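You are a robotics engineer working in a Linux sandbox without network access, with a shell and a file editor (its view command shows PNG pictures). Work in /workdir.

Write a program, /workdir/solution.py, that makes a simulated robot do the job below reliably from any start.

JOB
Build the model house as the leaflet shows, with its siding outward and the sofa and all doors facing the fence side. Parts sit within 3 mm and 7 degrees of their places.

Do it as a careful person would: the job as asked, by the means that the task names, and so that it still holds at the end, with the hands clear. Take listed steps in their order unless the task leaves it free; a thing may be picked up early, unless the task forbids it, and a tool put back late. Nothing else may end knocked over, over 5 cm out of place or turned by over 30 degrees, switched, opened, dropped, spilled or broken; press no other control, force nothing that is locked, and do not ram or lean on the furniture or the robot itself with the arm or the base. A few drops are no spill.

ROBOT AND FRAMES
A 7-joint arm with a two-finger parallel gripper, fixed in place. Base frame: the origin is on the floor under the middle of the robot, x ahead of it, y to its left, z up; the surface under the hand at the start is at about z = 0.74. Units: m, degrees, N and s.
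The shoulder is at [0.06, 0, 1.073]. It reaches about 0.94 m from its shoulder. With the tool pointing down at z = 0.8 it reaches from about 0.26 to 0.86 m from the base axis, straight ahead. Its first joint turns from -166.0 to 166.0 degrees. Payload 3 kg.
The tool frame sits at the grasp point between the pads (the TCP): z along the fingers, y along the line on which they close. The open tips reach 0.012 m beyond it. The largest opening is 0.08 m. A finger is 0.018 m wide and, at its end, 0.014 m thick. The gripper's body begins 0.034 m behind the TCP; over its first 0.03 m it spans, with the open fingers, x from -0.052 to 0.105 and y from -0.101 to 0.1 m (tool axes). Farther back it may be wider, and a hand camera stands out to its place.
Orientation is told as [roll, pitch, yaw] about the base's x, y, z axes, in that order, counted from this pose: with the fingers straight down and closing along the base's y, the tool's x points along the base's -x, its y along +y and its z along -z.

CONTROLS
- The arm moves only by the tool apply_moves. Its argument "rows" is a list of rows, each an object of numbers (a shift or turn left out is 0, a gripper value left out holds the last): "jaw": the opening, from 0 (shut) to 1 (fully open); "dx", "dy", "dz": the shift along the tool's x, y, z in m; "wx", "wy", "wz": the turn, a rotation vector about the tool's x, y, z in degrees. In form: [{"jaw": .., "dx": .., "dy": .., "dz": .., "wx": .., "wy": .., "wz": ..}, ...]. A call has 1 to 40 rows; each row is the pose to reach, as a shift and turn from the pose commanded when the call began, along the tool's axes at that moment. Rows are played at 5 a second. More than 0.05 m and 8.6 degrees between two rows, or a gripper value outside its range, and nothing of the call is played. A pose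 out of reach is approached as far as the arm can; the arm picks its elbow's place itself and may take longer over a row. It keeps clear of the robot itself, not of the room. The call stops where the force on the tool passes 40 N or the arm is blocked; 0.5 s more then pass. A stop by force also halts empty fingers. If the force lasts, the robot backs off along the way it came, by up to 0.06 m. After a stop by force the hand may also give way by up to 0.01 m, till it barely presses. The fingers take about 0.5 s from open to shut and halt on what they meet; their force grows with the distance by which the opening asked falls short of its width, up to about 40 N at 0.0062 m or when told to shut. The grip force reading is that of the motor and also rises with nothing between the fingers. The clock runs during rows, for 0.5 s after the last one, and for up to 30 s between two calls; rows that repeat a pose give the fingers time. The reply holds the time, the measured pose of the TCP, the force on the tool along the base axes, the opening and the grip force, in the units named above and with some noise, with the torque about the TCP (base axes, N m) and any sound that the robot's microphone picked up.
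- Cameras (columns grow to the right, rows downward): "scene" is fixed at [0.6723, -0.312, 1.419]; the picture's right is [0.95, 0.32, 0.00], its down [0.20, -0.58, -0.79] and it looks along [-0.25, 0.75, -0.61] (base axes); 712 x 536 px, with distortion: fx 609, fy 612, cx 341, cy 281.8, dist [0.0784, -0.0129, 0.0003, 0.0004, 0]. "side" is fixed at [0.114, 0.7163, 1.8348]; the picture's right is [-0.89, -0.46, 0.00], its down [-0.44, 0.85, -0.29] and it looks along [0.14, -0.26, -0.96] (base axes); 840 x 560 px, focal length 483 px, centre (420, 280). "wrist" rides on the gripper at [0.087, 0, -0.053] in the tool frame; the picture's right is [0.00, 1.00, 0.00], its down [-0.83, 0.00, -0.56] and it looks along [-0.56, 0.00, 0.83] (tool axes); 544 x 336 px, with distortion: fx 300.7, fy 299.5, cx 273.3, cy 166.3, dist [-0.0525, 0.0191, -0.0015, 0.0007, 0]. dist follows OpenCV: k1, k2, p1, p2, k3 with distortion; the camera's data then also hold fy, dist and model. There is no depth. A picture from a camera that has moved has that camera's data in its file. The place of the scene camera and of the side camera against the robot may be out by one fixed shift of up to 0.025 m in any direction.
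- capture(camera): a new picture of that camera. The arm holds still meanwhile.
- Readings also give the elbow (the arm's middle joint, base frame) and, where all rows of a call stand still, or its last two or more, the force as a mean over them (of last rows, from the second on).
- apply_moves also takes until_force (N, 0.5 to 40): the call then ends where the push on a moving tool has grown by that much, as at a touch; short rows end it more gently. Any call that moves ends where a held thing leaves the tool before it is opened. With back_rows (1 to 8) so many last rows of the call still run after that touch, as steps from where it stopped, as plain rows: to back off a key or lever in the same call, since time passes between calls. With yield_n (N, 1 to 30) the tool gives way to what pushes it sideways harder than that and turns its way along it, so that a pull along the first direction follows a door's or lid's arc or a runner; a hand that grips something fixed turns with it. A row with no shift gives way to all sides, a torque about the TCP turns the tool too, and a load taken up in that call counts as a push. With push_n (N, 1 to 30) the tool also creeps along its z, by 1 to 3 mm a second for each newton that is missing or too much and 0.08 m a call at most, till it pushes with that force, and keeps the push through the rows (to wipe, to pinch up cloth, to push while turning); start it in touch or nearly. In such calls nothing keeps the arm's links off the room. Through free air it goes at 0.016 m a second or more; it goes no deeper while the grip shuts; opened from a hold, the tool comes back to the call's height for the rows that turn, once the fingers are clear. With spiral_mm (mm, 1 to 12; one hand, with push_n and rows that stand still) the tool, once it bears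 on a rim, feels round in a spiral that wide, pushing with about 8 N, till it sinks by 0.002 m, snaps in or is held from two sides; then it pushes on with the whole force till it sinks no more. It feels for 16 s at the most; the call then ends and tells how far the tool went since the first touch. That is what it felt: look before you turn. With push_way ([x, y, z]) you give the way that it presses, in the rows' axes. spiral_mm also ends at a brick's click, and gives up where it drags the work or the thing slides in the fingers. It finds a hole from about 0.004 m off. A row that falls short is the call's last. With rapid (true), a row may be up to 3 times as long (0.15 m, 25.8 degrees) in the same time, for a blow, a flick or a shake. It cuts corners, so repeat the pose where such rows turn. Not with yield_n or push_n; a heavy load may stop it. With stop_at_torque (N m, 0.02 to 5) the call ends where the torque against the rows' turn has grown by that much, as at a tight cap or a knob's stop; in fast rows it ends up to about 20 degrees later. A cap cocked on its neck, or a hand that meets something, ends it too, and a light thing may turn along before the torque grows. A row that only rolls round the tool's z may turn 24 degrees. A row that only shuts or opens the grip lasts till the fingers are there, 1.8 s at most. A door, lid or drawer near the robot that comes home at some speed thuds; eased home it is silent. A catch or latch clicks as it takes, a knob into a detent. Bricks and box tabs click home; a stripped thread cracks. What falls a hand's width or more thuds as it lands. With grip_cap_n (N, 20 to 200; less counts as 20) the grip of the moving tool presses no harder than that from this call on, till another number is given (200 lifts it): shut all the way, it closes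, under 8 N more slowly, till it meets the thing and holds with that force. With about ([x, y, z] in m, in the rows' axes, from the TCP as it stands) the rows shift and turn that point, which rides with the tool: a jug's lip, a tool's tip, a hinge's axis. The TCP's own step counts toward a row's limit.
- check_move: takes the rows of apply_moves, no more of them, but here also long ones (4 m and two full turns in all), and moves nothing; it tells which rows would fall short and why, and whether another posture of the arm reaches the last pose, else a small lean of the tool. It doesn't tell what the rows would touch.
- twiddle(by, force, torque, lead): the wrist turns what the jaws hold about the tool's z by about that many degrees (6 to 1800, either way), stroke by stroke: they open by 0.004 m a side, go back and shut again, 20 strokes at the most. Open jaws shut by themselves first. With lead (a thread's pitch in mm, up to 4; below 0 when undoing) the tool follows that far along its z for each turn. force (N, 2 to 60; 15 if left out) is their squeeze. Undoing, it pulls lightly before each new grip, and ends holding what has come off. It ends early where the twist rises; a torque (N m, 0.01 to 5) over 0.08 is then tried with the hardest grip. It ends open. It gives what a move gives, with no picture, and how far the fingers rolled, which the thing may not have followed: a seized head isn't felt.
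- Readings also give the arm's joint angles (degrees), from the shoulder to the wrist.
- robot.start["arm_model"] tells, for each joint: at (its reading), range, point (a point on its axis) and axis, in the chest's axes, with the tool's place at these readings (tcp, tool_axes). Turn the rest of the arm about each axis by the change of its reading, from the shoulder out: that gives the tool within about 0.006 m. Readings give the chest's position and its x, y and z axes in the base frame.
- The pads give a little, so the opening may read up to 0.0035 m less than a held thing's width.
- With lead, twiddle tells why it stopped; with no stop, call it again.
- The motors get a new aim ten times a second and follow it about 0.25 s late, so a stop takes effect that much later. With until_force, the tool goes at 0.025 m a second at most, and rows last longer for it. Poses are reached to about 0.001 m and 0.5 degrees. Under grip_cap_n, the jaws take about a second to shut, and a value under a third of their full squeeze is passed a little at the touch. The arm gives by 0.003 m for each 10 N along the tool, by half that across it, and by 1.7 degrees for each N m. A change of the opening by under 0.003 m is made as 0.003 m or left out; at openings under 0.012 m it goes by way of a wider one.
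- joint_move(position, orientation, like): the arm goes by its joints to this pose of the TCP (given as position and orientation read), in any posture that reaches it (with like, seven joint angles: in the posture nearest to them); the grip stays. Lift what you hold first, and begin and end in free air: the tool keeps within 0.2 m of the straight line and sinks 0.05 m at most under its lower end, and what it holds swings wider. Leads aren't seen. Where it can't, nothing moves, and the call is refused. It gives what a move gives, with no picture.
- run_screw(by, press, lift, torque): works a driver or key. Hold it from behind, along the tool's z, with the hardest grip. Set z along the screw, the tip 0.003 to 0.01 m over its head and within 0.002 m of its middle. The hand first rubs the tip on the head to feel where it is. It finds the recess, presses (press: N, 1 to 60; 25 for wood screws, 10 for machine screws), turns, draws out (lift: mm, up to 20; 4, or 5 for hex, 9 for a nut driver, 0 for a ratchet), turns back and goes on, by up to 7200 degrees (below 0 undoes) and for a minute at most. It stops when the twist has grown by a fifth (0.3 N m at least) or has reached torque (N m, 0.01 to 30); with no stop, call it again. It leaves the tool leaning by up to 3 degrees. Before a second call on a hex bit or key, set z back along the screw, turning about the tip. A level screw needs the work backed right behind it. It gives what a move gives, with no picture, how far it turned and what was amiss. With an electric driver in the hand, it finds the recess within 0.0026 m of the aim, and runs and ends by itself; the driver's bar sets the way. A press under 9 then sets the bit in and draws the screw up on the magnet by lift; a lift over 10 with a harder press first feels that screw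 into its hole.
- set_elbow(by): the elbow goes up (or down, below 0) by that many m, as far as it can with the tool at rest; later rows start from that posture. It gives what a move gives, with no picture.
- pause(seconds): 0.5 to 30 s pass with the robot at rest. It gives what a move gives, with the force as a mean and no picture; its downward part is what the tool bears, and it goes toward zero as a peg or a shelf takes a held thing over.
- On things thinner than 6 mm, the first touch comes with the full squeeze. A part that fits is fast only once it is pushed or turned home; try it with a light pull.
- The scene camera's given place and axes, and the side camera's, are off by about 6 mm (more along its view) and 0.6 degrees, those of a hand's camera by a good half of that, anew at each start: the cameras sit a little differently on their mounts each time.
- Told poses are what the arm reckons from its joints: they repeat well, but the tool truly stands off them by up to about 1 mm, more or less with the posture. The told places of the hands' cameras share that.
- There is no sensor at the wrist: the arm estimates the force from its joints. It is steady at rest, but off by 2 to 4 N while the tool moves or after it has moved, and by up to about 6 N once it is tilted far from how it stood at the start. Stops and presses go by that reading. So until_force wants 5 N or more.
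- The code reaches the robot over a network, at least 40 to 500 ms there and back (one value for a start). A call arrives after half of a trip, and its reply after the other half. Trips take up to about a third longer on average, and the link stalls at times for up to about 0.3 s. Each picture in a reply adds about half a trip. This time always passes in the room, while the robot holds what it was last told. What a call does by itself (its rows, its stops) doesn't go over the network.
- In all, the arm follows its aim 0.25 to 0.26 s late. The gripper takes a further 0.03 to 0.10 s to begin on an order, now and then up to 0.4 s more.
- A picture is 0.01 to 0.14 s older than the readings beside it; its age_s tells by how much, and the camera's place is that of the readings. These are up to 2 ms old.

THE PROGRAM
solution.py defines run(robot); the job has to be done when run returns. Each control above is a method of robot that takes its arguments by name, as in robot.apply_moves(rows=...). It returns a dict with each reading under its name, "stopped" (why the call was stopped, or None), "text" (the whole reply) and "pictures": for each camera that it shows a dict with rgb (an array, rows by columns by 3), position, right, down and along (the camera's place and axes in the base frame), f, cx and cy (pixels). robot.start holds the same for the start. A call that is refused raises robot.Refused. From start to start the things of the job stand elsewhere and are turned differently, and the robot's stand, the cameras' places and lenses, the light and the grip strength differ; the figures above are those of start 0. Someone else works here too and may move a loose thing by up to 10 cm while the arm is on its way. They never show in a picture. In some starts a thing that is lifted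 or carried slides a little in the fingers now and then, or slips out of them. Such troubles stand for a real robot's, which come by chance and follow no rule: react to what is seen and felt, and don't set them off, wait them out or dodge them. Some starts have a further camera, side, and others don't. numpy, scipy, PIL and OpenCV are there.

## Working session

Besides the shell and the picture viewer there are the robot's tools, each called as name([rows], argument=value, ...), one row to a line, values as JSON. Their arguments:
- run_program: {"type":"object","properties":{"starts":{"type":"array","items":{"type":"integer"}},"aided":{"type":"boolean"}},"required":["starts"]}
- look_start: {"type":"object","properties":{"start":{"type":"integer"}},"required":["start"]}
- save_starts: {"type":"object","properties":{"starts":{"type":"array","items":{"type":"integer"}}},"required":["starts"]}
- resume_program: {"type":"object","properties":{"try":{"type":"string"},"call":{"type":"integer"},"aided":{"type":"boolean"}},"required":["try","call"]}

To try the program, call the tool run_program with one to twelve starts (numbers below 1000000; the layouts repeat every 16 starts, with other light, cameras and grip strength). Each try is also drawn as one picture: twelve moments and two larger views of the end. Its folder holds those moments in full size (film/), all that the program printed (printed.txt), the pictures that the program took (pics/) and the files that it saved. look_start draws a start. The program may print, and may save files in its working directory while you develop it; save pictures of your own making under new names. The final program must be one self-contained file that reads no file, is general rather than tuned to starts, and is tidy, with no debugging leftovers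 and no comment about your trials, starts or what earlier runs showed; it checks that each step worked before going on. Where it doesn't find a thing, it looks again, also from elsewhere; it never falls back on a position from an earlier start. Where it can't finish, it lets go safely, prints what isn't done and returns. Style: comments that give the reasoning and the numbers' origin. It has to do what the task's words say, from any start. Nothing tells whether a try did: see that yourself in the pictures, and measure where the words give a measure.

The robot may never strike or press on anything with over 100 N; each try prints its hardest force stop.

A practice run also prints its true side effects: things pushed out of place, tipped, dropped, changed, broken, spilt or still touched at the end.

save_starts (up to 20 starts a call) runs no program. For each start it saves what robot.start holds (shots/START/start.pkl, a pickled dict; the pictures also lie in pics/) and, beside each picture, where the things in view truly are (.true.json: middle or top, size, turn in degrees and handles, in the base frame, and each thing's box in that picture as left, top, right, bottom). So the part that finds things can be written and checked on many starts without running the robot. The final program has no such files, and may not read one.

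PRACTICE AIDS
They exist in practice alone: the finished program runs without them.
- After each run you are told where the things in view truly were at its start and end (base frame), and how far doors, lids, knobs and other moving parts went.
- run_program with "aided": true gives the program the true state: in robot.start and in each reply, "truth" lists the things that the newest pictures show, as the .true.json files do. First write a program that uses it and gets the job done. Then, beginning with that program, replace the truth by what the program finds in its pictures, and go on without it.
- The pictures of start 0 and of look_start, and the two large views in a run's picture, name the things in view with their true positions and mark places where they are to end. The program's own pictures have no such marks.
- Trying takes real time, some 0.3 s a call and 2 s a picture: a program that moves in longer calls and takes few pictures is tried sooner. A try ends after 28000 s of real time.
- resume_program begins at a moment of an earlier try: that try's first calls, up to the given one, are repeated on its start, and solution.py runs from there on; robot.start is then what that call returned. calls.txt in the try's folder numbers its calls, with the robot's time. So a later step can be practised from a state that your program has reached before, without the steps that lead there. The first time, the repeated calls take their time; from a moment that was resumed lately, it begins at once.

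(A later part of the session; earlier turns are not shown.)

```bash
cd /workdir; cat src/i_a_push.py; cat dev/x_drop.py; cat dev/hooks.py; cat dev/replay.py
```

```text
# ---------------------------------------------------------------- pushing

# N. A touch is the least that the force reading tells; much more turns a wall in the fingers.
TOUCH, PUSH = 5, 10
SHUT = finger_points(0)
SKIM = 1.2 * MM    # the fingertips' height as they push: a fence that lies flat is 4.5 mm high
RUN_UP = 4 * MM    # and how far from the part they come down
FARTHEST = 0.86    # beyond this, the hand has to lean so far for a fence that it may meet the house
PULL = 0.035       # the job lets other things end up to 5 cm out of place


def skimming_poses():
    """The tool with its shut tips on the origin, for a push along x: first upright and square to it."""
    leans = [(0, 0)] + list(itertools.product((12, 24, 34, 44), range(0, 360, 45)))
    for (lean, toward), twist in sorted(itertools.product(leans, range(0, 360, 15)),
                                        key=lambda pair: pair[0][0] + abs(wrap(pair[1], 90))):
        tool = turn(apply(turn(Z, toward), X), lean) @ turn(Z, twist) @ DOWN
        tips = apply(tool, SHUT)
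        tips = tips[tips[:, 2] < tips[:, 2].min() + 3 * MM]
        tool = pose(-np.r_[tips[:, :2].mean(0), tips[:, 2].min()]) @ tool
        if apply(tool, HAND_CORNERS)[:, 2].min() > -0.02:
            yield tool


SKIMMING = list(skimming_poses())


class Pusher(Tracker):
    """Slides things to a better place where no grasp is to be had."""

    def __init__(self, robot):
        super().__init__(robot)
        self.pulled = False

    def pull_rack(self):
        """By the part that stands in it, draws the rack nearer, once, if its fences are at the end of the reach."""
        rack, start = self.things["rack"], self.arm.aim
        ways = [(SHOULDER - b.at[:3, 3]) * [1, 1, 0] for b in self.things.values() if self.carriers[b.name] == "rack"]
        way = max(ways, key=np.linalg.norm, default=0 * X)
        if self.pulled or np.linalg.norm(way) < FARTHEST:
            return
        room = Room([b for b in self.things.values() if self.stand_under(b.name) != "rack"], self.table - 1)
        for aside in (0, 20, -20, 40, -40):
            move = pose(PULL * apply(turn(Z, aside), unit(way)))
            if room.passes([move @ start], apply(inv(start) @ rack.at, skin_of(RACK)), 5 * MM):
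                self.arm.go([move @ start], row=4.5 * MM, until_force=BUMP)
                self.follow(rack.moved(pose((self.arm.aim - start)[:3, 3]) @ rack.at))
                self.pulled = True
                return

    def floors_under(self, points, name):
        """The height of whatever is at these spots, but for the named thing."""
        eye, ends = points.mean(0) + 100 * Z, points * [1, 1, 0]   # so far up that its sight lines are upright
        return eye[2] * (1 - cast(eye, ends, [*self.others(name), self.top])[0])

    def slides(self, part, room, way):
        """The poses in which a part can come to rest as it slides along a way, by distance."""
        points, corners = apply(raised(part.at, 2 * MM), skin_of(part.shape)), apply(part.at, part.shape.hull)
        touching, out = room.gap(points, 1.5 * MM) - 0.5 * MM, {}
        for far in np.arange(1, 25) * 0.01:
            if room.gap(points + far * way, 1.5 * MM) < touching:
                break
            # It has to end on one level, with some to spare. Off the base or the rack it comes down on the table.
            floors = self.floors_under(far * way + corners + 0.2 * (corners - corners.mean(0)), part.name)
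            if floors.min() < self.table - 2 * MM:
                break
            if np.ptp(floors) < 2 * MM:
                out[far] = part.moved(pose(far * way + (floors.max() - corners[:, 2].min()) * Z) @ part.at)
        return out

    def skims(self, room, tool):
        """Whether the hand has room there, and to go up from there."""
        tools = [raised(tool, 2 * MM), raised(tool, STANDOFF)]
        return room.passes(tools[:1], SHUT, 3 * MM) and room.passes(tools, HAND_CORNERS, 6 * MM)

    def strokes(self, part, room, way):
        """The poses that the tool can start from, behind the part; first those that are upright and square."""
        frame = pose(apply(part.at, part.shape.middle) * [1, 1, 0], np.c_[way, np.cross(Z, way), Z])
        skin = apply(inv(frame) @ part.at, skin_of(part.shape))
        for tool in SKIMMING:
            tips = apply(raised(tool, skin[:, 2].min() + SKIM), SHUT)
            gaps = skin[:, None] - tips[tips[:, 2] < skin[:, 2].max()]
            behind = gaps[np.abs(gaps[..., 1]) < RUN_UP, 0].min() - RUN_UP
            first = frame @ shift(behind, 0, skin[:, 2].min() + SKIM) @ tool
            if self.skims(room, first):
                yield first

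    def plan_push(self, part):
        """The tool's first and last pose, for the push after which most grasps have room."""
        room, pushes = self.room(part.name), []
        side = min(part.at[:3, :3].T, key=lambda axis: abs(axis[2])) * [1, 1, 0]
        for angle in range(0, 360, 15):
            way = unit(apply(turn(Z, angle), side))
            ends, best = self.slides(part, room, way), (0, None)
            for first in self.strokes(part, room, way) if ends else ():
                free = itertools.takewhile(lambda far: self.skims(room, pose((far + RUN_UP) * way) @ first),
                                           np.arange(0, max(ends) + 0.005, 0.01))
                best = max(best, (max(free, default=0), first), key=lambda stroke: stroke[0])
                if best[0] > max(ends) - 0.005:
                    break
            for far in [far for far in ends if far < best[0] + 0.005][::-2]:
                # A short push, and one square on a side, keep their course best.
                merit = Stand(ends[far], room).freedom() / (1 + far / 0.1 + abs(wrap(angle, 90)) / 30)
                pushes.append((merit, best[1], pose((far + RUN_UP) * way) @ best[1]))
        merit, first, last = max(pushes, key=lambda push: push[0], default=(0, None, None))
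        if not merit:
            raise Trouble("there is no way to take it to its place")
        return first, last

    def push_clear(self, part):
        """The shut fingertips feel for the floor behind a fallen part, and skim along it."""
        if self.carriers[part.name]:
            raise Trouble("it is out of reach")
        first, last = self.plan_push(part)
        self.travel(raised(first, 0.03), 0)
        self.arm.go([raised(first, -SKIM - 2 * MM)], row=3 * MM, until_force=TOUCH)
        start = raised(self.arm.aim, SKIM)
        self.arm.go([start])
        self.arm.go([pose((last - first)[:3, 3]) @ start], row=4.5 * MM, until_force=PUSH)
        self.follow(part.moved(pose((self.arm.aim - start)[:3, 3]) @ part.at))
        self.lose(part.name)
        self.arm.go([raised(pose(-RUN_UP * unit((last - first)[:3, 3])) @ self.arm.aim, height) for height in (0, STANDOFF)])
# dev experiment: lets each part go once, somewhere on its carry, to exercise the recovery
_dice = np.random.default_rng(int(abs(hash(float(time.time())) + os.getpid()) % 1e6)); _dropped = set()
_travel = Mover.travel
def _dropping_travel(s, target, opening=None):
    if not s.held or s.held.name in _dropped or not _DROP(s.held.name): return _travel(s, target, opening)
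    _dropped.add(s.held.name); path = s.way_to(target, None, CLEAR)
    if not path: return _travel(s, target, opening)
    play = s.arm.play; share = _dice.uniform(0, 1.1)
    def cut(poses, opening=None, **o):
        k = min(int(share * len(poses)), len(poses) - 1); start = s.arm.aim; poses = poses[:k + 2]
        rows = [dict(zip(("dx", "dy", "dz", "wx", "wy", "wz"), map(float, np.r_[q[:3], np.degrees(q[3:])]))) for q in (step_of(inv(start) @ p) for p in poses)]
        for r in rows[k:]: r['jaw'] = min(1.0, (s.arm.width + 0.012) / 0.08)
        s.arm.note(s.arm.robot.apply_moves(rows=rows)); s.arm.aim = poses[-1] if not s.arm.stopped else s.arm.at; s.arm.gripping = False
        L('TEST DROP', s.held.name, 'share %.2f' % share, np.round(apply(s.arm.at @ s.held.at, s.held.shape.middle), 3)); s.arm.play = play
        raise Trouble('it slipped out of the fingers')
    s.arm.play = cut; s.arm.go(path)
Mover.travel = _dropping_travel
_DROP = lambda name, memo={}: memo.setdefault(name, _dice.uniform() < 0.55)
FARTHEST = 0.795
_insist0 = Builder.insist
def _go_on(s, step):
    try: return _insist0(s, step)
    except (Trouble, KeyError) as t:
        L('GAVE UP', step.name, t); _dump(s, 'gaveup')
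        if s.held: s.finish(); s.held = None
        s.lost.clear(); return 1
Builder.insist = _go_on
_wrap(Surveyor, 'candidates', after=lambda s, r, c, v, name, *a: L('cand', name, [_F(f) for f in r]))
_wrap(Surveyor, 'confirm', after=lambda s, r, c, v, f: L('  confirm', f.body.name, r is not None))
_wrap(Surveyor, 'calibrate', after=lambda s, r, c: L('calibrated', fmt(inv(TOLD_MOUNT) @ s.sight.mount), 'table %.4f' % s.table, _vs_truth(s.things['base'], s)))
_wrap(Surveyor, 'survey', after=lambda s, r, c: (L('surveyed', [(_sn(b.shape), round(wrap(yaw_of(b.at) - yaw_of(s.things['rack'].at)))) for b in s.things.values() if 'wall' in b.name]), _dump(s, 'survey')))
_wrap(Arm, 'jump', before=lambda s, *a: L('GO ROUND'))
def _lean(t): return np.degrees(np.arccos(-t[2, 2] * 0.99999)) * (1 if t[2, 0] > 0 else -1)
def _leg(s, leg):
    g = leg.grasp; t = leg.start.at @ leg.take.like @ g.tool
    L('TAKE', leg.start.name, 'c%.1f w%.0f a%d at %s lean %.0f j7 %.0f up %s' % (leg.cost, g.width / MM, g.area, np.round(g.tool[:3, 3] / MM), _lean(t), reach_for(t)[0][6], np.round(leg.start.at[2, :3], 2)))
_wrap(Builder, 'take', before=_leg, after=lambda s, r, c, leg: L('  taken w %.1f off %s' % (s.arm.width / MM, fmt(s.held.at @ leg.grasp.tool))))
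def _sd(s, place):
    h = s.hold_at(place)
    if h and place.carrier in (None, 'rack') or h and abs(_lean(s.goal(place) @ h.like @ s.leg.grasp.tool)) > 5: L('  TO', place.carrier, np.round(place.at[:2, 3] / MM), 'up', np.round(place.rest[2, :3], 2), 'lean %.0f' % _lean(s.goal(place) @ h.like @ s.leg.grasp.tool))
_wrap(Builder, 'set_down', before=_sd)
_wrap(Builder, 'do', before=lambda s, step: _dump(s, 'do_' + step.name.replace(' ', '_')))
_wrap(Tracker, 'see_part', after=lambda s, r, c, v, n: (L('  see_part', _F(r), fmt(inv(s.things[n].at) @ r.body.at), _vs_truth(r.body, s)), _dump(s, 'part')))
_wrap(Tracker, 'see_stand', before=lambda s, v, n: (s.things[n], _S['n']), after=lambda s, r, c, v, n: L('  see_stand' if c[1] == _S['n'] else '  STAND SOUGHT', n, _F(s.sight.judge(v, s.things[n], s.others(n))), fmt(inv(c[0].at) @ s.things[n].at)))
_wrap(Finder, 'locate', after=lambda s, r, c, *a, **k: _S.setdefault('found', []).append(r[0]))
def _seen(s, r, c, v, n, p):
    f = max(_S['found'], key=lambda f: f.merit + LEAD / 2 * s.sits(f.body, p))
    L('  PLACED' if r else '  NOT PLACED', n, _F(f), fmt(inv(s.things[n].at) @ f.body.at), _vs_truth(f.body, s)); len(v) <= 2 and _dump(s, 'placed')
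_wrap(Tracker, 'seen_at', before=lambda *a: _S.update(found=[]), after=_seen)
def _after_go(s, r, c, path, opening=None, row=0, **o):
    if o.get('until_force'): L('  push%d' % o['until_force'], 'ok' if r else 'STOP', 'at-end %s F %s' % (np.round((s.at[:3, 3] - path[-1][:3, 3]) * 1000, 1), s.force))
_wrap(Arm, 'go', after=_after_go)
_wrap(Tracker, 'see_held', before=lambda s, v, blocked: s.held, after=lambda s, r, c, v, blocked: (L('  see_held', _F(s.sight.judge([v], s.held, s.others(c.name))), fmt(s.held.at @ inv(c.at)), 'MOVED' if np.abs(apply(s.held.at, c.shape.hull) - apply(c.at, c.shape.hull)).max() > 0.002 else '', _vs_truth(s.held.moved(s.arm.at @ s.held.at), s)), _dump(s, 'held')))
_wrap(Arm, 'feel_down', before=lambda s, *a: s.at, after=lambda s, r, c, *a: L('  SPIRAL', np.round((s.at - c)[:3, 3] * 1000, 1), fmt(inv(c) @ s.at)))
_wrap(Surveyor, 'fences_on', after=lambda s, r, c, *a: L('  fences_on', [_F(f) for f in r]))
_wrap(Surveyor, 'walls_on', after=lambda s, r, c, *a: L('  walls_on', [_F(f) for f in r]))
_wrap(Arm, 'look', after=lambda s, r, c: setattr(r, 'n', _S['n']))
def _traced(sight, r, c, views, body, others, ground, hints, entry):
    b = _S['b']; L('  trace', body.name, _F(r), np.round(apply(r.body.at, body.shape.middle), 3), 'up', np.round(r.body.at[2, :3], 2), _vs_truth(r.body, b))
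    _dump(b, 'trace', views=[(v.n, v.opening) for v in views], old=(body.name, _sn(body.shape), body.at), corner=ground.corner, span=len(ground.low) * CELL / 2, hints=hints, entry=entry, result=r.body.at)
_wrap(Tracer, 'trace', after=_traced)
_wrap(Builder, '__init__', after=lambda s, r, c, robot: _S.update(b=s))
_wrap(Builder, 'finish', after=lambda s, r, c: (L('DONE', len(s.done), 'MB', __import__('resource').getrusage(0).ru_maxrss // 1024), _dump(s, 'end')))
_print = print
def print(*a, **k):
    if 'file' not in k: L('PRINT', *a)
    _print(*a, **k)
_wrap(Pusher, 'pull_rack', before=lambda s: s.things['rack'].at, after=lambda s, r, c: np.abs(c - s.things['rack'].at).max() > 0 and L('PULLED', np.round((s.things['rack'].at - c)[:3, 3] / MM)))
_wrap(Builder, 'make_room', before=lambda s, part, home: (L('MAKE ROOM', part.name), _dump(s, 'room')))
_wrap(Pusher, 'plan_push', after=lambda s, r, c, part: (L('PUSH', part.name, 'by', np.round((r[1] - r[0])[:3, 3] / MM), 'stance', np.round(stance(r[0]))), _dump(s, 'push')))
"""dev: offline survey from a run's recorded pictures"""
exec(open('/workdir/dev/st.py').read())
for _m in sorted(glob.glob('/workdir/src/[g-z]_*.py')): exec(compile(open(_m).read(),_m,'exec'),globals())
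def all_views(run):
    r=glob.glob(f'/workdir/runs/{run}*')[0]; return [pic(run,int(l.split()[0])) for l in open(r+'/calls.txt') if 'capture' in l]
class Fake:
    class Refused(Exception): pass
    def __init__(s,run):
        k=int(run.split('start')[1])%16; s.start=pickle.load(open(f'/workdir/shots/{k}/start.pkl','rb')); s.start.setdefault('stopped',None)
def offline(run,n=None,tag=''):
    """a Builder in the dumped state n of a run"""
    b=Builder(Fake(run))
    if n is not None:
        f=sorted(glob.glob(f'/workdir/runs/{run}*/st/{n:03d}_*{tag}*.pkl'))[0]; d=pickle.load(open(f,'rb')); dec=lambda x: x and Body(x[0],SHN[x[1]],x[2],x[3])
        b.things={x[0]:dec(x) for x in d['things']}; b.carriers=d['carriers']; b.held=dec(d['held']); b.sight.mount=d['mount']; b.sight.table_tint=d['white']
        b.table=d['table']; b.used=b.built={'base':'base','rack':'rack',**d['built']}; b.arm.aim=d['aim']; b.arm.at=d['at']; b.arm.width=d['width']; b.arm.skew=d['skew']; b.unknown=TALLEST['loose part']; b.views=[]; b.d=d
        b.top=Body('table',TABLE_TOP,d['top'] if 'top' in d else b.things['leaflet'].at@shift(0,-0.09)); b.put(Body('surroundings',SURROUNDINGS,b.top.at))
    return b
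def replay(run):
    b=Builder(Fake(run)); V=all_views(run); b.V=V
    b.look_at=lambda *a: V.pop(0) if V else None
    return b
def mosaic(b,views,frame,xr=(-0.8,0.8),yr=(-0.75,0.4),res=0.003):
    xs,ys=np.meshgrid(np.arange(*xr,res),np.arange(yr[1],yr[0],-res)); P=apply(frame,np.c_[xs.ravel(),ys.ravel(),0*xs.ravel()]); P[:,2]=b.table
    out=np.zeros((len(P),3)); best=np.full(len(P),9.)
    for v in views:
        q=apply(inv(v.tool@b.sight.mount),P); uv,ok=v.pixels(q); ok&=uv[:,1]<FINGER_ROW; dist=np.linalg.norm(q,axis=1); ok&=dist<best
        out[ok]=sample(v.rgb,uv[ok]); best[ok]=dist[ok]
    im=np.ascontiguousarray((255*(out.reshape(xs.shape+(3,))[:,:,::-1]/255)**0.75).astype(np.uint8))
    px=lambda p:(np.c_[(apply(inv(frame),p)[:,0]-xr[0])/res,(yr[1]-apply(inv(frame),p)[:,1])/res]).astype(np.int32)
    return im,px
def fake_slots(b):
    b.slots=[(Place('rack',(*s,0,y),8),l*MM) for s,l in zip(RACK_FENCE_SLOTS+RACK_WALL_SLOTS,(76,76,119,96,96,119)) for y in (0,180)]
def find_state(run,tag): return int(os.path.basename(sorted(glob.glob(f'/workdir/runs/{run}/st/*{tag}*.pkl'))[0])[:3])
def leg_text(b,r):
    if not r: return 'NO WAY'
    c,leg,place=r; g=leg.grasp; T=[a@h.like@g.tool for a,h in ((leg.start.at,leg.take),(b.goal(place),Stand(leg.start.moved(b.goal(place)),b.room(leg.start.name)).hold(leg.index,False)))]
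    return 'total %.1f leg %.1f w%.0f a%d at %s lean %.0f/%.0f -> %s %s up %s'%(c,leg.cost,g.width/MM,g.area,np.round(g.tool[:3,3]/MM),*[np.degrees(np.arccos(-t[2,2]*0.99999))*(1 if t[2,0]>0 else -1) for t in T],place.carrier,np.round(place.at[:2,3]/MM),np.round(place.rest[2,:3],1))
```

```bash
cd /workdir; cat src/c_view.py; cat src/e_arm.py
```

```text
# ---------------------------------------------------------------- pictures

# The hand camera's told place in the tool frame (columns: right, down, along).
# Its true place differs at each start and is measured, see Sight.mount.
TOLD_MOUNT = pose((0.0868, 0, -0.0531)) @ turn(Y, -34.19) @ turn(Z, 90)
MOUNT_LEEWAY = (3, 3, 3, 0.4, 0.4, 0.4)   # mm and degrees, as the robot's data sheet says
FULL_OPENING = 0.08
FINGER_ROW = 245   # the fingers never reach above this row of the picture


# Each paint against the bare table: log(red / green), log(blue / green) and log(brightness),
# then the spread of the three over lit and shaded faces.
PAINTS = {
    "green": (-0.33, -0.49, -0.45, 0.09, 0.10, 0.45), "wood": (0.19, -0.33, -0.45, 0.05, 0.07, 0.55),
    "yellow": (0.07, -0.50, -0.30, 0.045, 0.11, 0.70), "blue": (-0.33, 0.46, -0.90, 0.17, 0.14, 0.55),
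    "brick": (0.20, -0.16, -0.80, 0.06, 0.06, 0.40), "dark": (0.00, 0.04, -0.98, 0.07, 0.07, 0.28),
    "slate": (-0.03, 0.06, -0.60, 0.04, 0.04, 0.28), "hole": (0.20, -0.10, -1.80, 0.20, 0.20, 0.45),
    "orange": (0.59, -0.70, -0.60, 0.13, 0.20, 0.45), "red": (0.63, -0.06, -1.05, 0.16, 0.09, 0.55),
    "door": (1.15, -0.02, -0.80, 0.28, 0.14, 0.60), "glass": (-0.24, 0.21, -0.55, 0.10, 0.09, 0.60),
    "water": (-0.80, 0.30, -0.35, 0.28, 0.10, 0.45), "steel": (-0.02, 0.035, -0.42, 0.028, 0.028, 0.28),
    "white": (0.00, 0.02, -0.10, 0.04, 0.04, 0.45), "grey": (-0.01, 0.015, -0.25, 0.05, 0.06, 0.45),
    "paper": (0.00, 0.02, 0.40, 0.05, 0.05, 0.30), "table": (0.00, 0.00, -0.10, 0.04, 0.04, 0.45),
}


class Body:
    """A shape at a pose: in the base frame, or in the tool frame while it is held."""

    def __init__(self, name, shape, at, held=False):
        self.name, self.shape, self.at, self.held = name, shape, at, held

    def moved(self, at, held=None):
        return Body(self.name, self.shape, at, self.held if held is None else held)


FINGER, OTHER_FINGER = make_finger(1), make_finger(-1)


def fingers(opening):
    return [Body("fingers", FINGER, shift(y=opening / 2), held=True),
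            Body("fingers", OTHER_FINGER, shift(y=-opening / 2), held=True)]


class View:
    """One picture, with the pose of the tool and the jaws' opening when it was taken."""

    def __init__(self, picture, opening=FULL_OPENING, told_ahead=0.0):
        self.rgb = picture["rgb"].astype(np.float32)
        self.smooth = cv2.GaussianBlur(self.rgb, (0, 0), 0.6)
        self.focal = np.array([picture["f"], picture.get("fy", picture["f"])])
        self.centre = np.array([picture["cx"], picture["cy"]])
        self.dist = np.array(picture.get("dist", np.zeros(5)), float)
        axes = np.c_[picture["right"], picture["down"], picture["along"]]
        self.told = pose(picture["position"], Rotation.from_matrix(axes).as_matrix())
        self.tool = self.told @ shift(z=-told_ahead) @ inv(TOLD_MOUNT)
        self.opening = opening
        self.size = np.array(self.rgb.shape[1::-1])
        red, green, blue = cv2.split(np.log(self.smooth + 6))
        self.tint = np.dstack([red - green, blue - green, (red + green + blue) / 3])
        self._ridges = {}

    def ridges(self, slack):
        """For eight directions, how surely an edge across it lies within slack pixels."""
        if slack not in self._ridges:
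            level = cv2.blur(self.smooth.mean(2), (7, 7))[..., None] + 40
            gx, gy = (cv2.Sobel(self.smooth, -1, i, 1 - i) / 8 * 100 / level for i in (1, 0))
            steps = np.array([np.linalg.norm(gx * np.cos(a) + gy * np.sin(a), axis=2)
                              for a in np.arange(8) * np.pi / 8])
            steps = np.maximum(steps - 1.5 * np.roll(steps, 4, axis=0) - 1, 0)
            disc = cv2.getStructuringElement(cv2.MORPH_ELLIPSE, (2 * slack - 1,) * 2)
            self._ridges[slack] = np.array([
                cv2.GaussianBlur(cv2.dilate(s / (s + 2), disc), (0, 0), 0.6 * slack) for s in steps], np.float16)
        return self._ridges[slack]

    def pixels(self, points):
        """Projects points given in the camera's frame; also tells which fall in the picture."""
        depth = np.maximum(points[:, 2], 1e-3)
        x, y = np.clip(points[:, 0] / depth, -2, 2), np.clip(points[:, 1] / depth, -2, 2)
        k1, k2, p1, p2, k3 = self.dist
        r2 = x * x + y * y
        gain = 1 + r2 * (k1 + r2 * (k2 + r2 * k3))
        uv = np.c_[x * gain + 2 * p1 * x * y + p2 * (r2 + 2 * x * x),
                   y * gain + 2 * p2 * x * y + p1 * (r2 + 2 * y * y)] * self.focal + self.centre
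        return uv, (points[:, 2] > 0.02) & (r2 < 1.6) & ((uv > 2) & (uv < self.size - 3)).all(1)


def way_of(normal):
    """Which of a View's eight ridge pictures holds the edges with these normals."""
    return np.round(np.arctan2(normal[..., 1], normal[..., 0]) * 8 / np.pi).astype(int) % 8


def sample(image, uv):
    """Bilinear values of an image at pixel positions of any array shape."""
    spots = np.ascontiguousarray(uv, np.float32).reshape(-1, 2)
    count = len(spots)
    spots = np.r_[spots, np.zeros((-count % 512 + 512, 2), np.float32)].reshape(-1, 512, 2)
    values = cv2.remap(image, spots, None, cv2.INTER_LINEAR, borderMode=cv2.BORDER_REPLICATE)
    return values.reshape(-1, *image.shape[2:])[:count].reshape(uv.shape[:-1] + image.shape[2:])


def find_edges(view, uv, normal, reach):
    """Looks along each normal for a step in colour; gives its offset (px) and strength."""
    offsets = np.arange(-reach - 2.0, reach + 2.01, 0.5)
    tangent = normal[:, ::-1] * [-1, 1]
    grid = uv[:, None] + offsets[:, None] * normal[:, None]
    profile = sum(sample(view.smooth, grid + side * tangent[:, None]) for side in (-1, 0, 1)) / 3
    slope = np.linalg.norm(profile[:, 2:] - profile[:, :-2], axis=2)
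    slope = slope / (profile[:, 1:-1].mean((1, 2))[:, None] + 40) * 100
    offsets = offsets[1:-1]
    peak = np.zeros_like(slope, bool)
    peak[:, 1:-1] = (slope[:, 1:-1] >= slope[:, :-2]) & (slope[:, 1:-1] > slope[:, 2:])
    # Of several steps the nearer one wins unless the other is much stronger.
    merit = peak * np.sqrt(slope) * np.exp(-0.5 * (offsets / (0.7 * reach)) ** 2)
    best = np.clip(merit.argmax(1), 1, len(offsets) - 2)
    rows = np.arange(len(uv))
    left, mid, right = (slope[rows, best + k] for k in (-1, 0, 1))
    fine = 0.25 * (left - right) / np.minimum(left - 2 * mid + right, -1e-6)
    return offsets[best] + np.clip(fine, -0.25, 0.25), mid * peak[rows, best]


class Sight:
    """Lays shapes over pictures and fits their poses to the edges seen."""
    WEAKEST = 2.5   # a step of this strength just stands out from the grain

    def __init__(self):
        self.mount = TOLD_MOUNT.copy()
        self.table_tint = np.zeros(3)

    def in_camera(self, view, body):
        return inv(self.mount) @ (body.at if body.held else inv(view.tool) @ body.at)

    def unhidden(self, view, points, body, others):
        """Which of these points of a body (camera frame) no finger or other body covers."""
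        free = np.ones(len(points), bool)
        for other in [body, *others, *fingers(view.opening)]:
            if other is body or other.name != body.name:
                back = inv(self.in_camera(view, other))
                # Other things count a little larger, to keep their outlines out of the search.
                grow = -0.25 * MM if other is body else other.shape.halo
                free &= other.shape.first_hit(back[:3, 3], apply(back, points), grow) == 1
        return free

    def outline(self, view, body, others, spacing=3.0):
        """Visible edge samples: indices, camera points, pixels and normals in the picture."""
        shape, at = body.shape, self.in_camera(view, body)
        rays = unit(shape.points - inv(at)[:3, 3])
        f1, f2 = -(rays * shape.n1).sum(1), -(rays * shape.n2).sum(1)
        rim = (f1 > 0) != (f2 > 0)
        depth = np.maximum(shape.points @ at[2, :3] + at[2, 3], 0.02)
        across = np.cross(rays, shape.along)
        length = np.linalg.norm(across, axis=1) * shape.EDGE_STEP * MM * view.focal[0] / depth
        # An inner edge of a face seen at a grazing angle melts into that face's other edge.
        keep = (rim | ((np.minimum(f1, f2) > 0.1) & ~shape.rim_only)) & (shape.rank < length / spacing)
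        index = np.flatnonzero(keep)
        out = unit(shape.n1[index] + shape.n2[index])
        across = unit(across[index])
        across *= np.where((across * out).sum(1) < 0, -1, 1)[:, None]
        own = shape.points[index] + shape.bevel[index, None] * np.where(rim[index, None], across, out)
        points = apply(at, own)
        uv, good = view.pixels(points)
        good[good] = self.unhidden(view, apply(at, shape.sharp[index[good]]), body, others)
        index, points, uv = index[good], points[good], uv[good]
        ahead = view.pixels(points + shape.along[index] @ at[:3, :3].T * 0.1 * MM)[0]
        return index, points, uv, unit(ahead - uv)[:, ::-1] * [-1, 1]

    def measure(self, view, body, others, reach, spacing=3.0):
        """Edge offsets (px), their weights, and their slopes by a small move in the camera frame."""
        index, points, uv, normal = self.outline(view, body, others, spacing)
        offset, strength = find_edges(view, uv, normal, reach)
        weight = np.clip((strength - self.WEAKEST) / (3 * self.WEAKEST), 0, 1)
        by_shift = np.c_[normal, -(normal * points[:, :2]).sum(1) / points[:, 2]]
        by_shift *= view.focal[0] / points[:, 2:]
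        return index, offset, weight, np.c_[by_shift, np.cross(points, by_shift)]

    def fit(self, views, body, others, leeway, reaches=(5, 3, 2), calibrate=False, known=()):
        """Moves a body onto its edges in the views; with calibrate, the camera's mount too.

        leeway: how far it may be from where it stands, in mm along and degrees about the axes
        of its parent frame. Returns the moved body and the spread of its pose, in the same units.
        """
        scale = np.tile([MM] * 3 + [np.radians(1)] * 3, 2)
        leeway = np.r_[leeway, MOUNT_LEEWAY if calibrate else np.full(6, 1e-4)]
        moved = np.zeros(12)
        for reach in reaches:
            for _ in range(6):
                pivot = pose(apply(body.at, body.shape.middle))
                lhs, rhs = np.diag(leeway ** -2.0), -moved / leeway ** 2
                for view, thing in itertools.product(views, [body, *known]):
                    index, offset, weight, slope = self.measure(view, thing, others, reach)
                    weight = weight / (1 + (offset / (0.35 * reach)) ** 2) ** 2 / 0.4 ** 2
                    # The samples of one edge share its error, which is larger on a rounded edge.
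                    shared = (0.1 * MM + 0.25 * thing.shape.bevel[index]) * np.linalg.norm(slope[:, :3], axis=1)
                    line = thing.shape.line_of[index]
                    weight = weight / (1 + (shared ** 2 + 0.1 ** 2) * np.bincount(line, weight)[line])
                    # What rides with the camera is free of the errors in the arm's own reckoning.
                    weight = weight * (1 if thing is body else 4)
                    by_body = slope @ carry_over(self.in_camera(view, body.moved(pivot)))
                    rows = np.c_[by_body * (thing is body), -slope] * scale
                    lhs += rows.T @ (rows * weight[:, None])
                    rhs += rows.T @ (weight * offset)
                step = np.linalg.solve(lhs, rhs)
                moved += step
                body = body.moved(pivot @ from_step((step * scale)[:6]) @ inv(pivot) @ body.at)
                if calibrate:
                    self.mount = self.mount @ from_step((step * scale)[6:])
                if np.abs(step).max() < 0.025 * reach:
                    break
        return body, np.sqrt(np.diag(np.linalg.inv(lhs)))[:6]

    def take_white(self, views):
        """The table is the commonest plain grey; its tint stands for the light and the camera."""
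        tints = np.concatenate([v.tint[:FINGER_ROW:4, ::4].reshape(-1, 3) for v in views])
        for width in (0.25, 0.08):
            plain = (np.abs(tints - self.table_tint)[:, :2] < width).all(1) & (tints[:, 2] > np.log(45))
            self.table_tint = np.median(tints[plain], axis=0)

    def likeness(self, tints, paints):
        """From 0 to 1: how well tints (last axis) match a paint, or a row of paints."""
        known = np.array([PAINTS[p] for p in np.atleast_1d(paints)], np.float32).reshape(-1, 6)
        off = (tints - self.table_tint.astype(np.float32) - known[:, :3]) / known[:, 3:]
        return np.exp(-0.25 * (off * off).sum(-1))

    def spots_in_view(self, view, body, others):
        """Camera points and paints of the spots that the camera has a fair look at."""
        shape, at = body.shape, self.in_camera(view, body)
        points = apply(at, shape.spot_points)
        good = view.pixels(points)[1] & ((unit(points) * (shape.spot_normals @ at[:3, :3].T)).sum(1) < -0.25)
        good[good] = self.unhidden(view, points[good], body, others)
        return points[good], shape.spot_paints[good]

    def paint_match(self, views, body, others):
        """The likeness of each spot in view, and the spots' paints."""
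        seen = [(view, *self.spots_in_view(view, body, others)) for view in views]
        return (np.concatenate([self.likeness(sample(v.tint, v.pixels(points)[0]), paints)
                                for v, points, paints in seen]),
                np.concatenate([paints for _, _, paints in seen]))

    def quality(self, views, body, others):
        """The shares of its edges and of its paint that are where they should be,
        and how many more of its edge samples are found than chance would find."""
        found = [self.measure(view, body, others, 2) for view in views]
        edges = np.concatenate([weight * np.exp(-offset ** 2 / 2) for _, offset, weight, _ in found])
        paint, _ = self.paint_match(views, body, others)
        return edges.sum() / (len(edges) + 10), (paint.sum() + 1) / (len(paint) + 2), (edges - 0.3).sum()

    def shows(self, views, body, others):
        """Whether enough of a body would be in the pictures to judge it by."""
        return sum(len(self.outline(view, body, others)[0]) for view in views) > 40

    def search(self, views, body, others, starts, span, step, axes, keep):
        """Slides the body about each starting pose, along two axes; gives the best poses."""
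        line = np.arange(-int(span / step), int(span / step) + 1) * step
        grid = (line[:, None, None] * axes[0] + line[:, None] * axes[1]).reshape(-1, 3)
        found = []
        for start in starts:
            trial, sums = body.moved(start), np.zeros((4, len(grid)))
            for view in views:
                distance = np.linalg.norm(apply(self.in_camera(view, trial), body.shape.middle))
                slack = int(np.clip(0.5 * step * view.focal[0] / distance + 0.7, 1, 8))
                moves = grid @ self.in_camera(view, body.moved(np.eye(4)))[:3, :3].T
                _, edge_points, _, normal = self.outline(view, trial, others, spacing=1.5 + 2.5 * slack)
                spot_points, paints = self.spots_in_view(view, trial, others)
                points = np.r_[edge_points, spot_points]
                uv, inside = view.pixels((moves[:, None] + points).reshape(-1, 3))
                u, v = np.round(uv * inside[:, None]).astype(int).T.reshape(2, len(grid), len(points))
                inside, n = inside.reshape(u.shape), len(edge_points)
                edges = view.ridges(slack)[way_of(normal), v[:, :n], u[:, :n]] * inside[:, :n].astype(float)
                paint = self.likeness(view.tint[v[:, n:], u[:, n:]], paints) * inside[:, n:]
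                sums += [edges.sum(1), inside[:, :n].sum(1), paint.sum(1), inside[:, n:].sum(1)]
            score = sums[0] / (sums[1] + 6) + (sums[2] + 0.5) / (sums[3] + 2)
            found.append((score.max(), pose(grid[score.argmax()]) @ start))
        best = []
        for _, at in sorted(found, key=lambda f: -f[0]):
            if len(best) < keep and all(apart(at, b)[0] > 2.5 * step or apart(at, b)[1] > 25 for b in best):
                best.append(at)
        return best


def carry_over(a):
    """Takes a small move (shift, turn) given in a pose's own frame to its parent frame."""
    out = np.zeros((6, 6))
    out[:3, :3] = out[3:, 3:] = a[:3, :3]
    out[:3, 3:] = np.cross(a[:3, 3], a[:3, :3].T).T
    return out
# ---------------------------------------------------------------- the arm

DOWN = pose(rot=np.diag([-1.0, 1.0, -1.0]))   # the tool at orientation [0, 0, 0]
# From the arm model: the shoulder, the two long links with their elbow offset,
# and the way from the TCP back and aside to the wrist's middle joint.
SHOULDER = np.array([0.06, 0.0, 1.073])
UPPER_ARM, FOREARM, ELBOW_ASIDE, WRIST_BACK, WRIST_ASIDE = 0.316, 0.384, 0.0825, 0.207, 0.088
# The elbow is straight at 27 degrees; 40 keeps 5 mm of reach in hand.
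JOINT_RANGES = np.array([(-164, 164), (-99, 99), (-164, 164), (40, 174),
                         (-164, 164), (-33, 179), (-209, 119)], float)


def dot(a, b):
    return (a * b).sum(-1, keepdims=True)


def signed_angle(a, b, axis):
    return np.degrees(np.arctan2(dot(np.cross(a, b), axis), dot(a, b)))


def reach_for(tools):
    """For one pose or many: the joint angles with the elbow straight up, the wrist and its hinge."""
    along = tools[..., :3, 2]
    flange = tools[..., :3, 3] - WRIST_BACK * along - SHOULDER
    upper, fore = np.hypot(UPPER_ARM, ELBOW_ASIDE), np.hypot(FOREARM, ELBOW_ASIDE)
    lead1, lead2 = np.arctan2(ELBOW_ASIDE, UPPER_ARM), np.arctan2(ELBOW_ASIDE, FOREARM)
    forearm = unit(flange * [1, 1, 0])
    # The wrist's offset lies in the plane of forearm and tool, which depends on it in turn.
    for _ in range(5):
        aside = unit(forearm - dot(forearm, along) * along)
        aside *= np.sign(dot(aside * [1, 1, 0], flange))
        wrist = flange - WRIST_ASIDE * aside
        span, out = np.sqrt(dot(wrist, wrist)), unit(wrist * [1, 1, 0])
        bend = np.arccos(np.clip((span ** 2 - upper ** 2 - fore ** 2) / (2 * upper * fore), -1, 1)) + lead1 + lead2
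        lift = np.arccos(np.clip((span ** 2 + upper ** 2 - fore ** 2) / (2 * span * upper), -1, 1))
        lean = np.arccos(wrist[..., 2:] / span) - lift - lead1
        forearm = np.sin(lean + bend) * out + np.cos(lean + bend) * Z
    hinge = np.cross(aside, along)
    angles = [signed_angle(X, out, Z), np.degrees(lean), 0 * lean, np.degrees(bend),
              signed_angle(np.cross(Z, out), hinge, forearm), signed_angle(forearm, along, hinge),
              wrap(signed_angle(-aside, tools[..., :3, 0], along) + 45) - 45]
    return np.concatenate(angles, -1), wrist + SHOULDER, hinge


def joint_room(angles):
    """How many degrees the tightest joint has left."""
    return np.minimum(angles - JOINT_RANGES[:, 0], JOINT_RANGES[:, 1] - angles).min(-1)


def bearing(point):
    return np.degrees(np.arctan2(point[1] - SHOULDER[1], point[0] - SHOULDER[0]))


def stance(tool):
    """The tool's twist and lean (two angles) against the arm's own direction.

    The twist is counted so that it never runs through the last joint's stop.
    """
    rot = turn(Z, -bearing(tool[:3, 3])) @ tool @ DOWN
    roll = reach_for(tool)[0][6]
    twist = wrap(np.degrees(np.arctan2(rot[1, 0] - rot[0, 1], rot[0, 0] + rot[1, 1])) + roll) - roll
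    return np.r_[twist, np.degrees(step_of(rot @ turn(Z, -twist))[3:5])]


def with_stance(point, angles):
    lean = from_step(np.radians([0, 0, 0, angles[1], angles[2], 0]))
    return pose(point) @ turn(Z, bearing(point)) @ lean @ turn(Z, angles[0]) @ DOWN


def swing(a, b):
    """Poses on the way from a to b: straight, but bent round the robot where it is near."""
    near = min(0.30, *(np.linalg.norm((t[:3, 3] - SHOULDER)[:2]) for t in (a, b)))
    first, last = stance(a), stance(b)
    count = int(max(apart(a, b)[0] / 0.025, np.abs(last - first).max() / 10)) + 1
    out = [a]
    for share in np.arange(1, count + 1) / count:
        point = (1 - share) * a[:3, 3] + share * b[:3, 3] - SHOULDER
        point[:2] *= max(1, near / np.linalg.norm(point[:2]))
        out.append(with_stance(point + SHOULDER, first + share * (last - first)))
    return out


def between(a, b, share):
    return a @ from_step(share * step_of(inv(a) @ b))


class Trouble(Exception):
    """A step went wrong; the next try starts from what is seen then."""


class Arm:
    """Moves the tool through poses, and keeps the last readings.

    Rows count from the commanded pose, which is never told. It is reckoned as the aim,
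    with a Kalman filter that learns from the readings in free air.
    """
    ROW_SHIFT, ROW_TURN = 0.045, 8.0   # just under the limits for a row
    # The joints stick, so the tool stops about this far from its aim (m and radians).
    SCATTER = np.diag([0.4 * MM] * 3 + [np.radians(0.2)] * 3) ** 2

    def __init__(self, robot):
        self.robot, self.skew, self.gripping = robot, np.eye(4), False
        self.note(robot.start)
        self.aim, self.doubt = self.at, self.SCATTER
        # The camera's told place agrees with the readings in height, unless it is off along its view.
        first = View(robot.start["pictures"]["wrist"])
        self.told_ahead = (first.tool - self.at)[2, 3] / first.told[2, 2]

    def note(self, reply):
        rot = Rotation.from_euler("xyz", reply["orientation"], degrees=True).as_matrix()
        self.at = self.skew @ pose(reply["position"], rot) @ DOWN
        self.width, self.joints = reply["grip_width"], np.array(reply["joint angles"])
        self.force, self.stopped = np.array(reply["ft_force"]), reply["stopped"]

    def play(self, poses, opening=None, **options):
        """One call; tells whether the tool got to the last pose."""
        start = self.aim
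        steps = [step_of(inv(start) @ p) for p in poses]
        rows = [dict(zip(("dx", "dy", "dz", "wx", "wy", "wz"), map(float, np.r_[s[:3], np.degrees(s[3:])])))
                for s in steps]
        for row in rows if opening is not None else ():
            row["jaw"] = float(np.clip(opening / FULL_OPENING, 0, 1))
        try:
            self.note(self.robot.apply_moves(rows=rows, **options))
        except self.robot.Refused as refusal:
            raise Trouble(f"a move was refused ({refusal})") from refusal
        there = not self.stopped and apart(self.at, poses[-1])[0] < 6 * MM
        if self.stopped and "row's line" in self.stopped:
            line = [between(a, b, share) for a, b in zip([start, *poses], poses) for share in np.linspace(0, 1, 21)]
            self.aim = min(line, key=lambda p: np.linalg.norm((p - self.at)[:3, 3]))
        else:
            self.aim = poses[-1] if there else self.at
        carry = carry_over(pose((start - self.aim)[:3, 3]))
        self.doubt = carry @ self.doubt @ carry.T + self.SCATTER * ([0.05] * 3 + [0.002] * 3 if there else 0.5)
        if self.gripping and (self.width < 2 * MM or "left the tool" in (self.stopped or "")):
            self.gripping = False
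            raise Trouble("it slipped out of the fingers")
        return there

    def learn(self):
        """Corrects the aim by a reading in free air."""
        gain = self.doubt @ np.linalg.inv(self.doubt + self.SCATTER)
        error = gain @ np.r_[(self.at - self.aim)[:3, 3], step_of(self.at @ inv(self.aim))[3:]]
        self.aim = pose(self.aim[:3, 3] + error[:3], (from_step(error) @ self.aim)[:3, :3])
        self.doubt = self.doubt - gain @ self.doubt

    def go(self, path, opening=None, row=ROW_SHIFT, **options):
        """Follows a list of poses, starting and ending gently; tells whether it got there."""
        path = [self.aim, *path]
        sizes = [apart(a, b) for a, b in zip(path, path[1:])]
        marks = np.cumsum([0] + [max(d / row, angle / self.ROW_TURN, 1e-6) for d, angle in sizes])
        ease = np.ones(int(marks[-1]) + 3 if marks[-1] > 1 else 1)
        if len(ease) > 4:
            ease[[1, -2]] = 0.7
        if len(ease) > 2:
            ease[[0, -1]] = 0.35
        poses = []
        for mark in np.cumsum(ease) / ease.sum() * marks[-1]:
            k = min(np.searchsorted(marks, mark), len(sizes)) - 1
            poses.append(between(path[k], path[k + 1], (mark - marks[k]) / (marks[k + 1] - marks[k])))
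        while poses:
            # Rotation vectors count from the call's first pose, so a call turns by less than half a turn.
            count = next((i for i, p in enumerate(poses[:40]) if apart(self.aim, p)[1] > 170), 40)
            if not self.play(poses[:count], opening, **options):
                return False
            poses = poses[count:]
        if not options:
            self.learn()
        return True

    def grip(self, opening, **options):
        self.gripping = False
        self.play([self.aim], opening, **options)

    def feel_down(self, push, width):
        """Presses straight down and feels round in a spiral for the way in."""
        self.play([self.aim] * 3, push_n=push, spiral_mm=width / MM, push_way=(-self.aim[2, :3]).tolist())
        self.aim = self.at

    def raise_elbow(self):
        """Over many moves the elbow creeps aside, where it could meet the leaflet or a joint's stop."""
        if abs(self.joints[2]) > 45:
            self.note(self.robot.set_elbow(by=0.2))
            self.doubt = self.doubt + self.SCATTER
            self.learn()

    def jump(self, tool):
        """Goes by the joints, into the posture with the elbow up; tells whether it could."""
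        angles = Rotation.from_matrix((tool @ DOWN)[:3, :3]).as_euler("xyz", degrees=True)
        try:
            self.note(self.robot.joint_move(position=tool[:3, 3].tolist(), orientation=angles.tolist(),
                                            like=reach_for(tool)[0].tolist()))
        except self.robot.Refused:
            return False
        self.aim, self.doubt = self.at, self.SCATTER
        return not self.stopped

    def look(self):
        """A picture. Its told place and the readings differ by a nearly steady shift of about 1 mm;
        the readings are brought into the pictures' frame."""
        view = View(self.robot.capture(camera="wrist")["pictures"]["wrist"], self.width, self.told_ahead)
        change = pose(0.4 * (view.tool - self.at)[:3, 3])
        self.skew, self.at, self.aim = change @ self.skew, change @ self.at, change @ self.aim
        return view


def aimed(target, heading, dip, distance):
    """The tool pose whose camera looks at a point, along a heading and this far below level."""
    own_dip = np.degrees(np.arcsin(TOLD_MOUNT[2, 2]))
    tool = turn(Z, heading) @ turn(Y, dip - own_dip) @ DOWN
    return pose(target - apply(tool @ TOLD_MOUNT, distance * Z)) @ tool
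```

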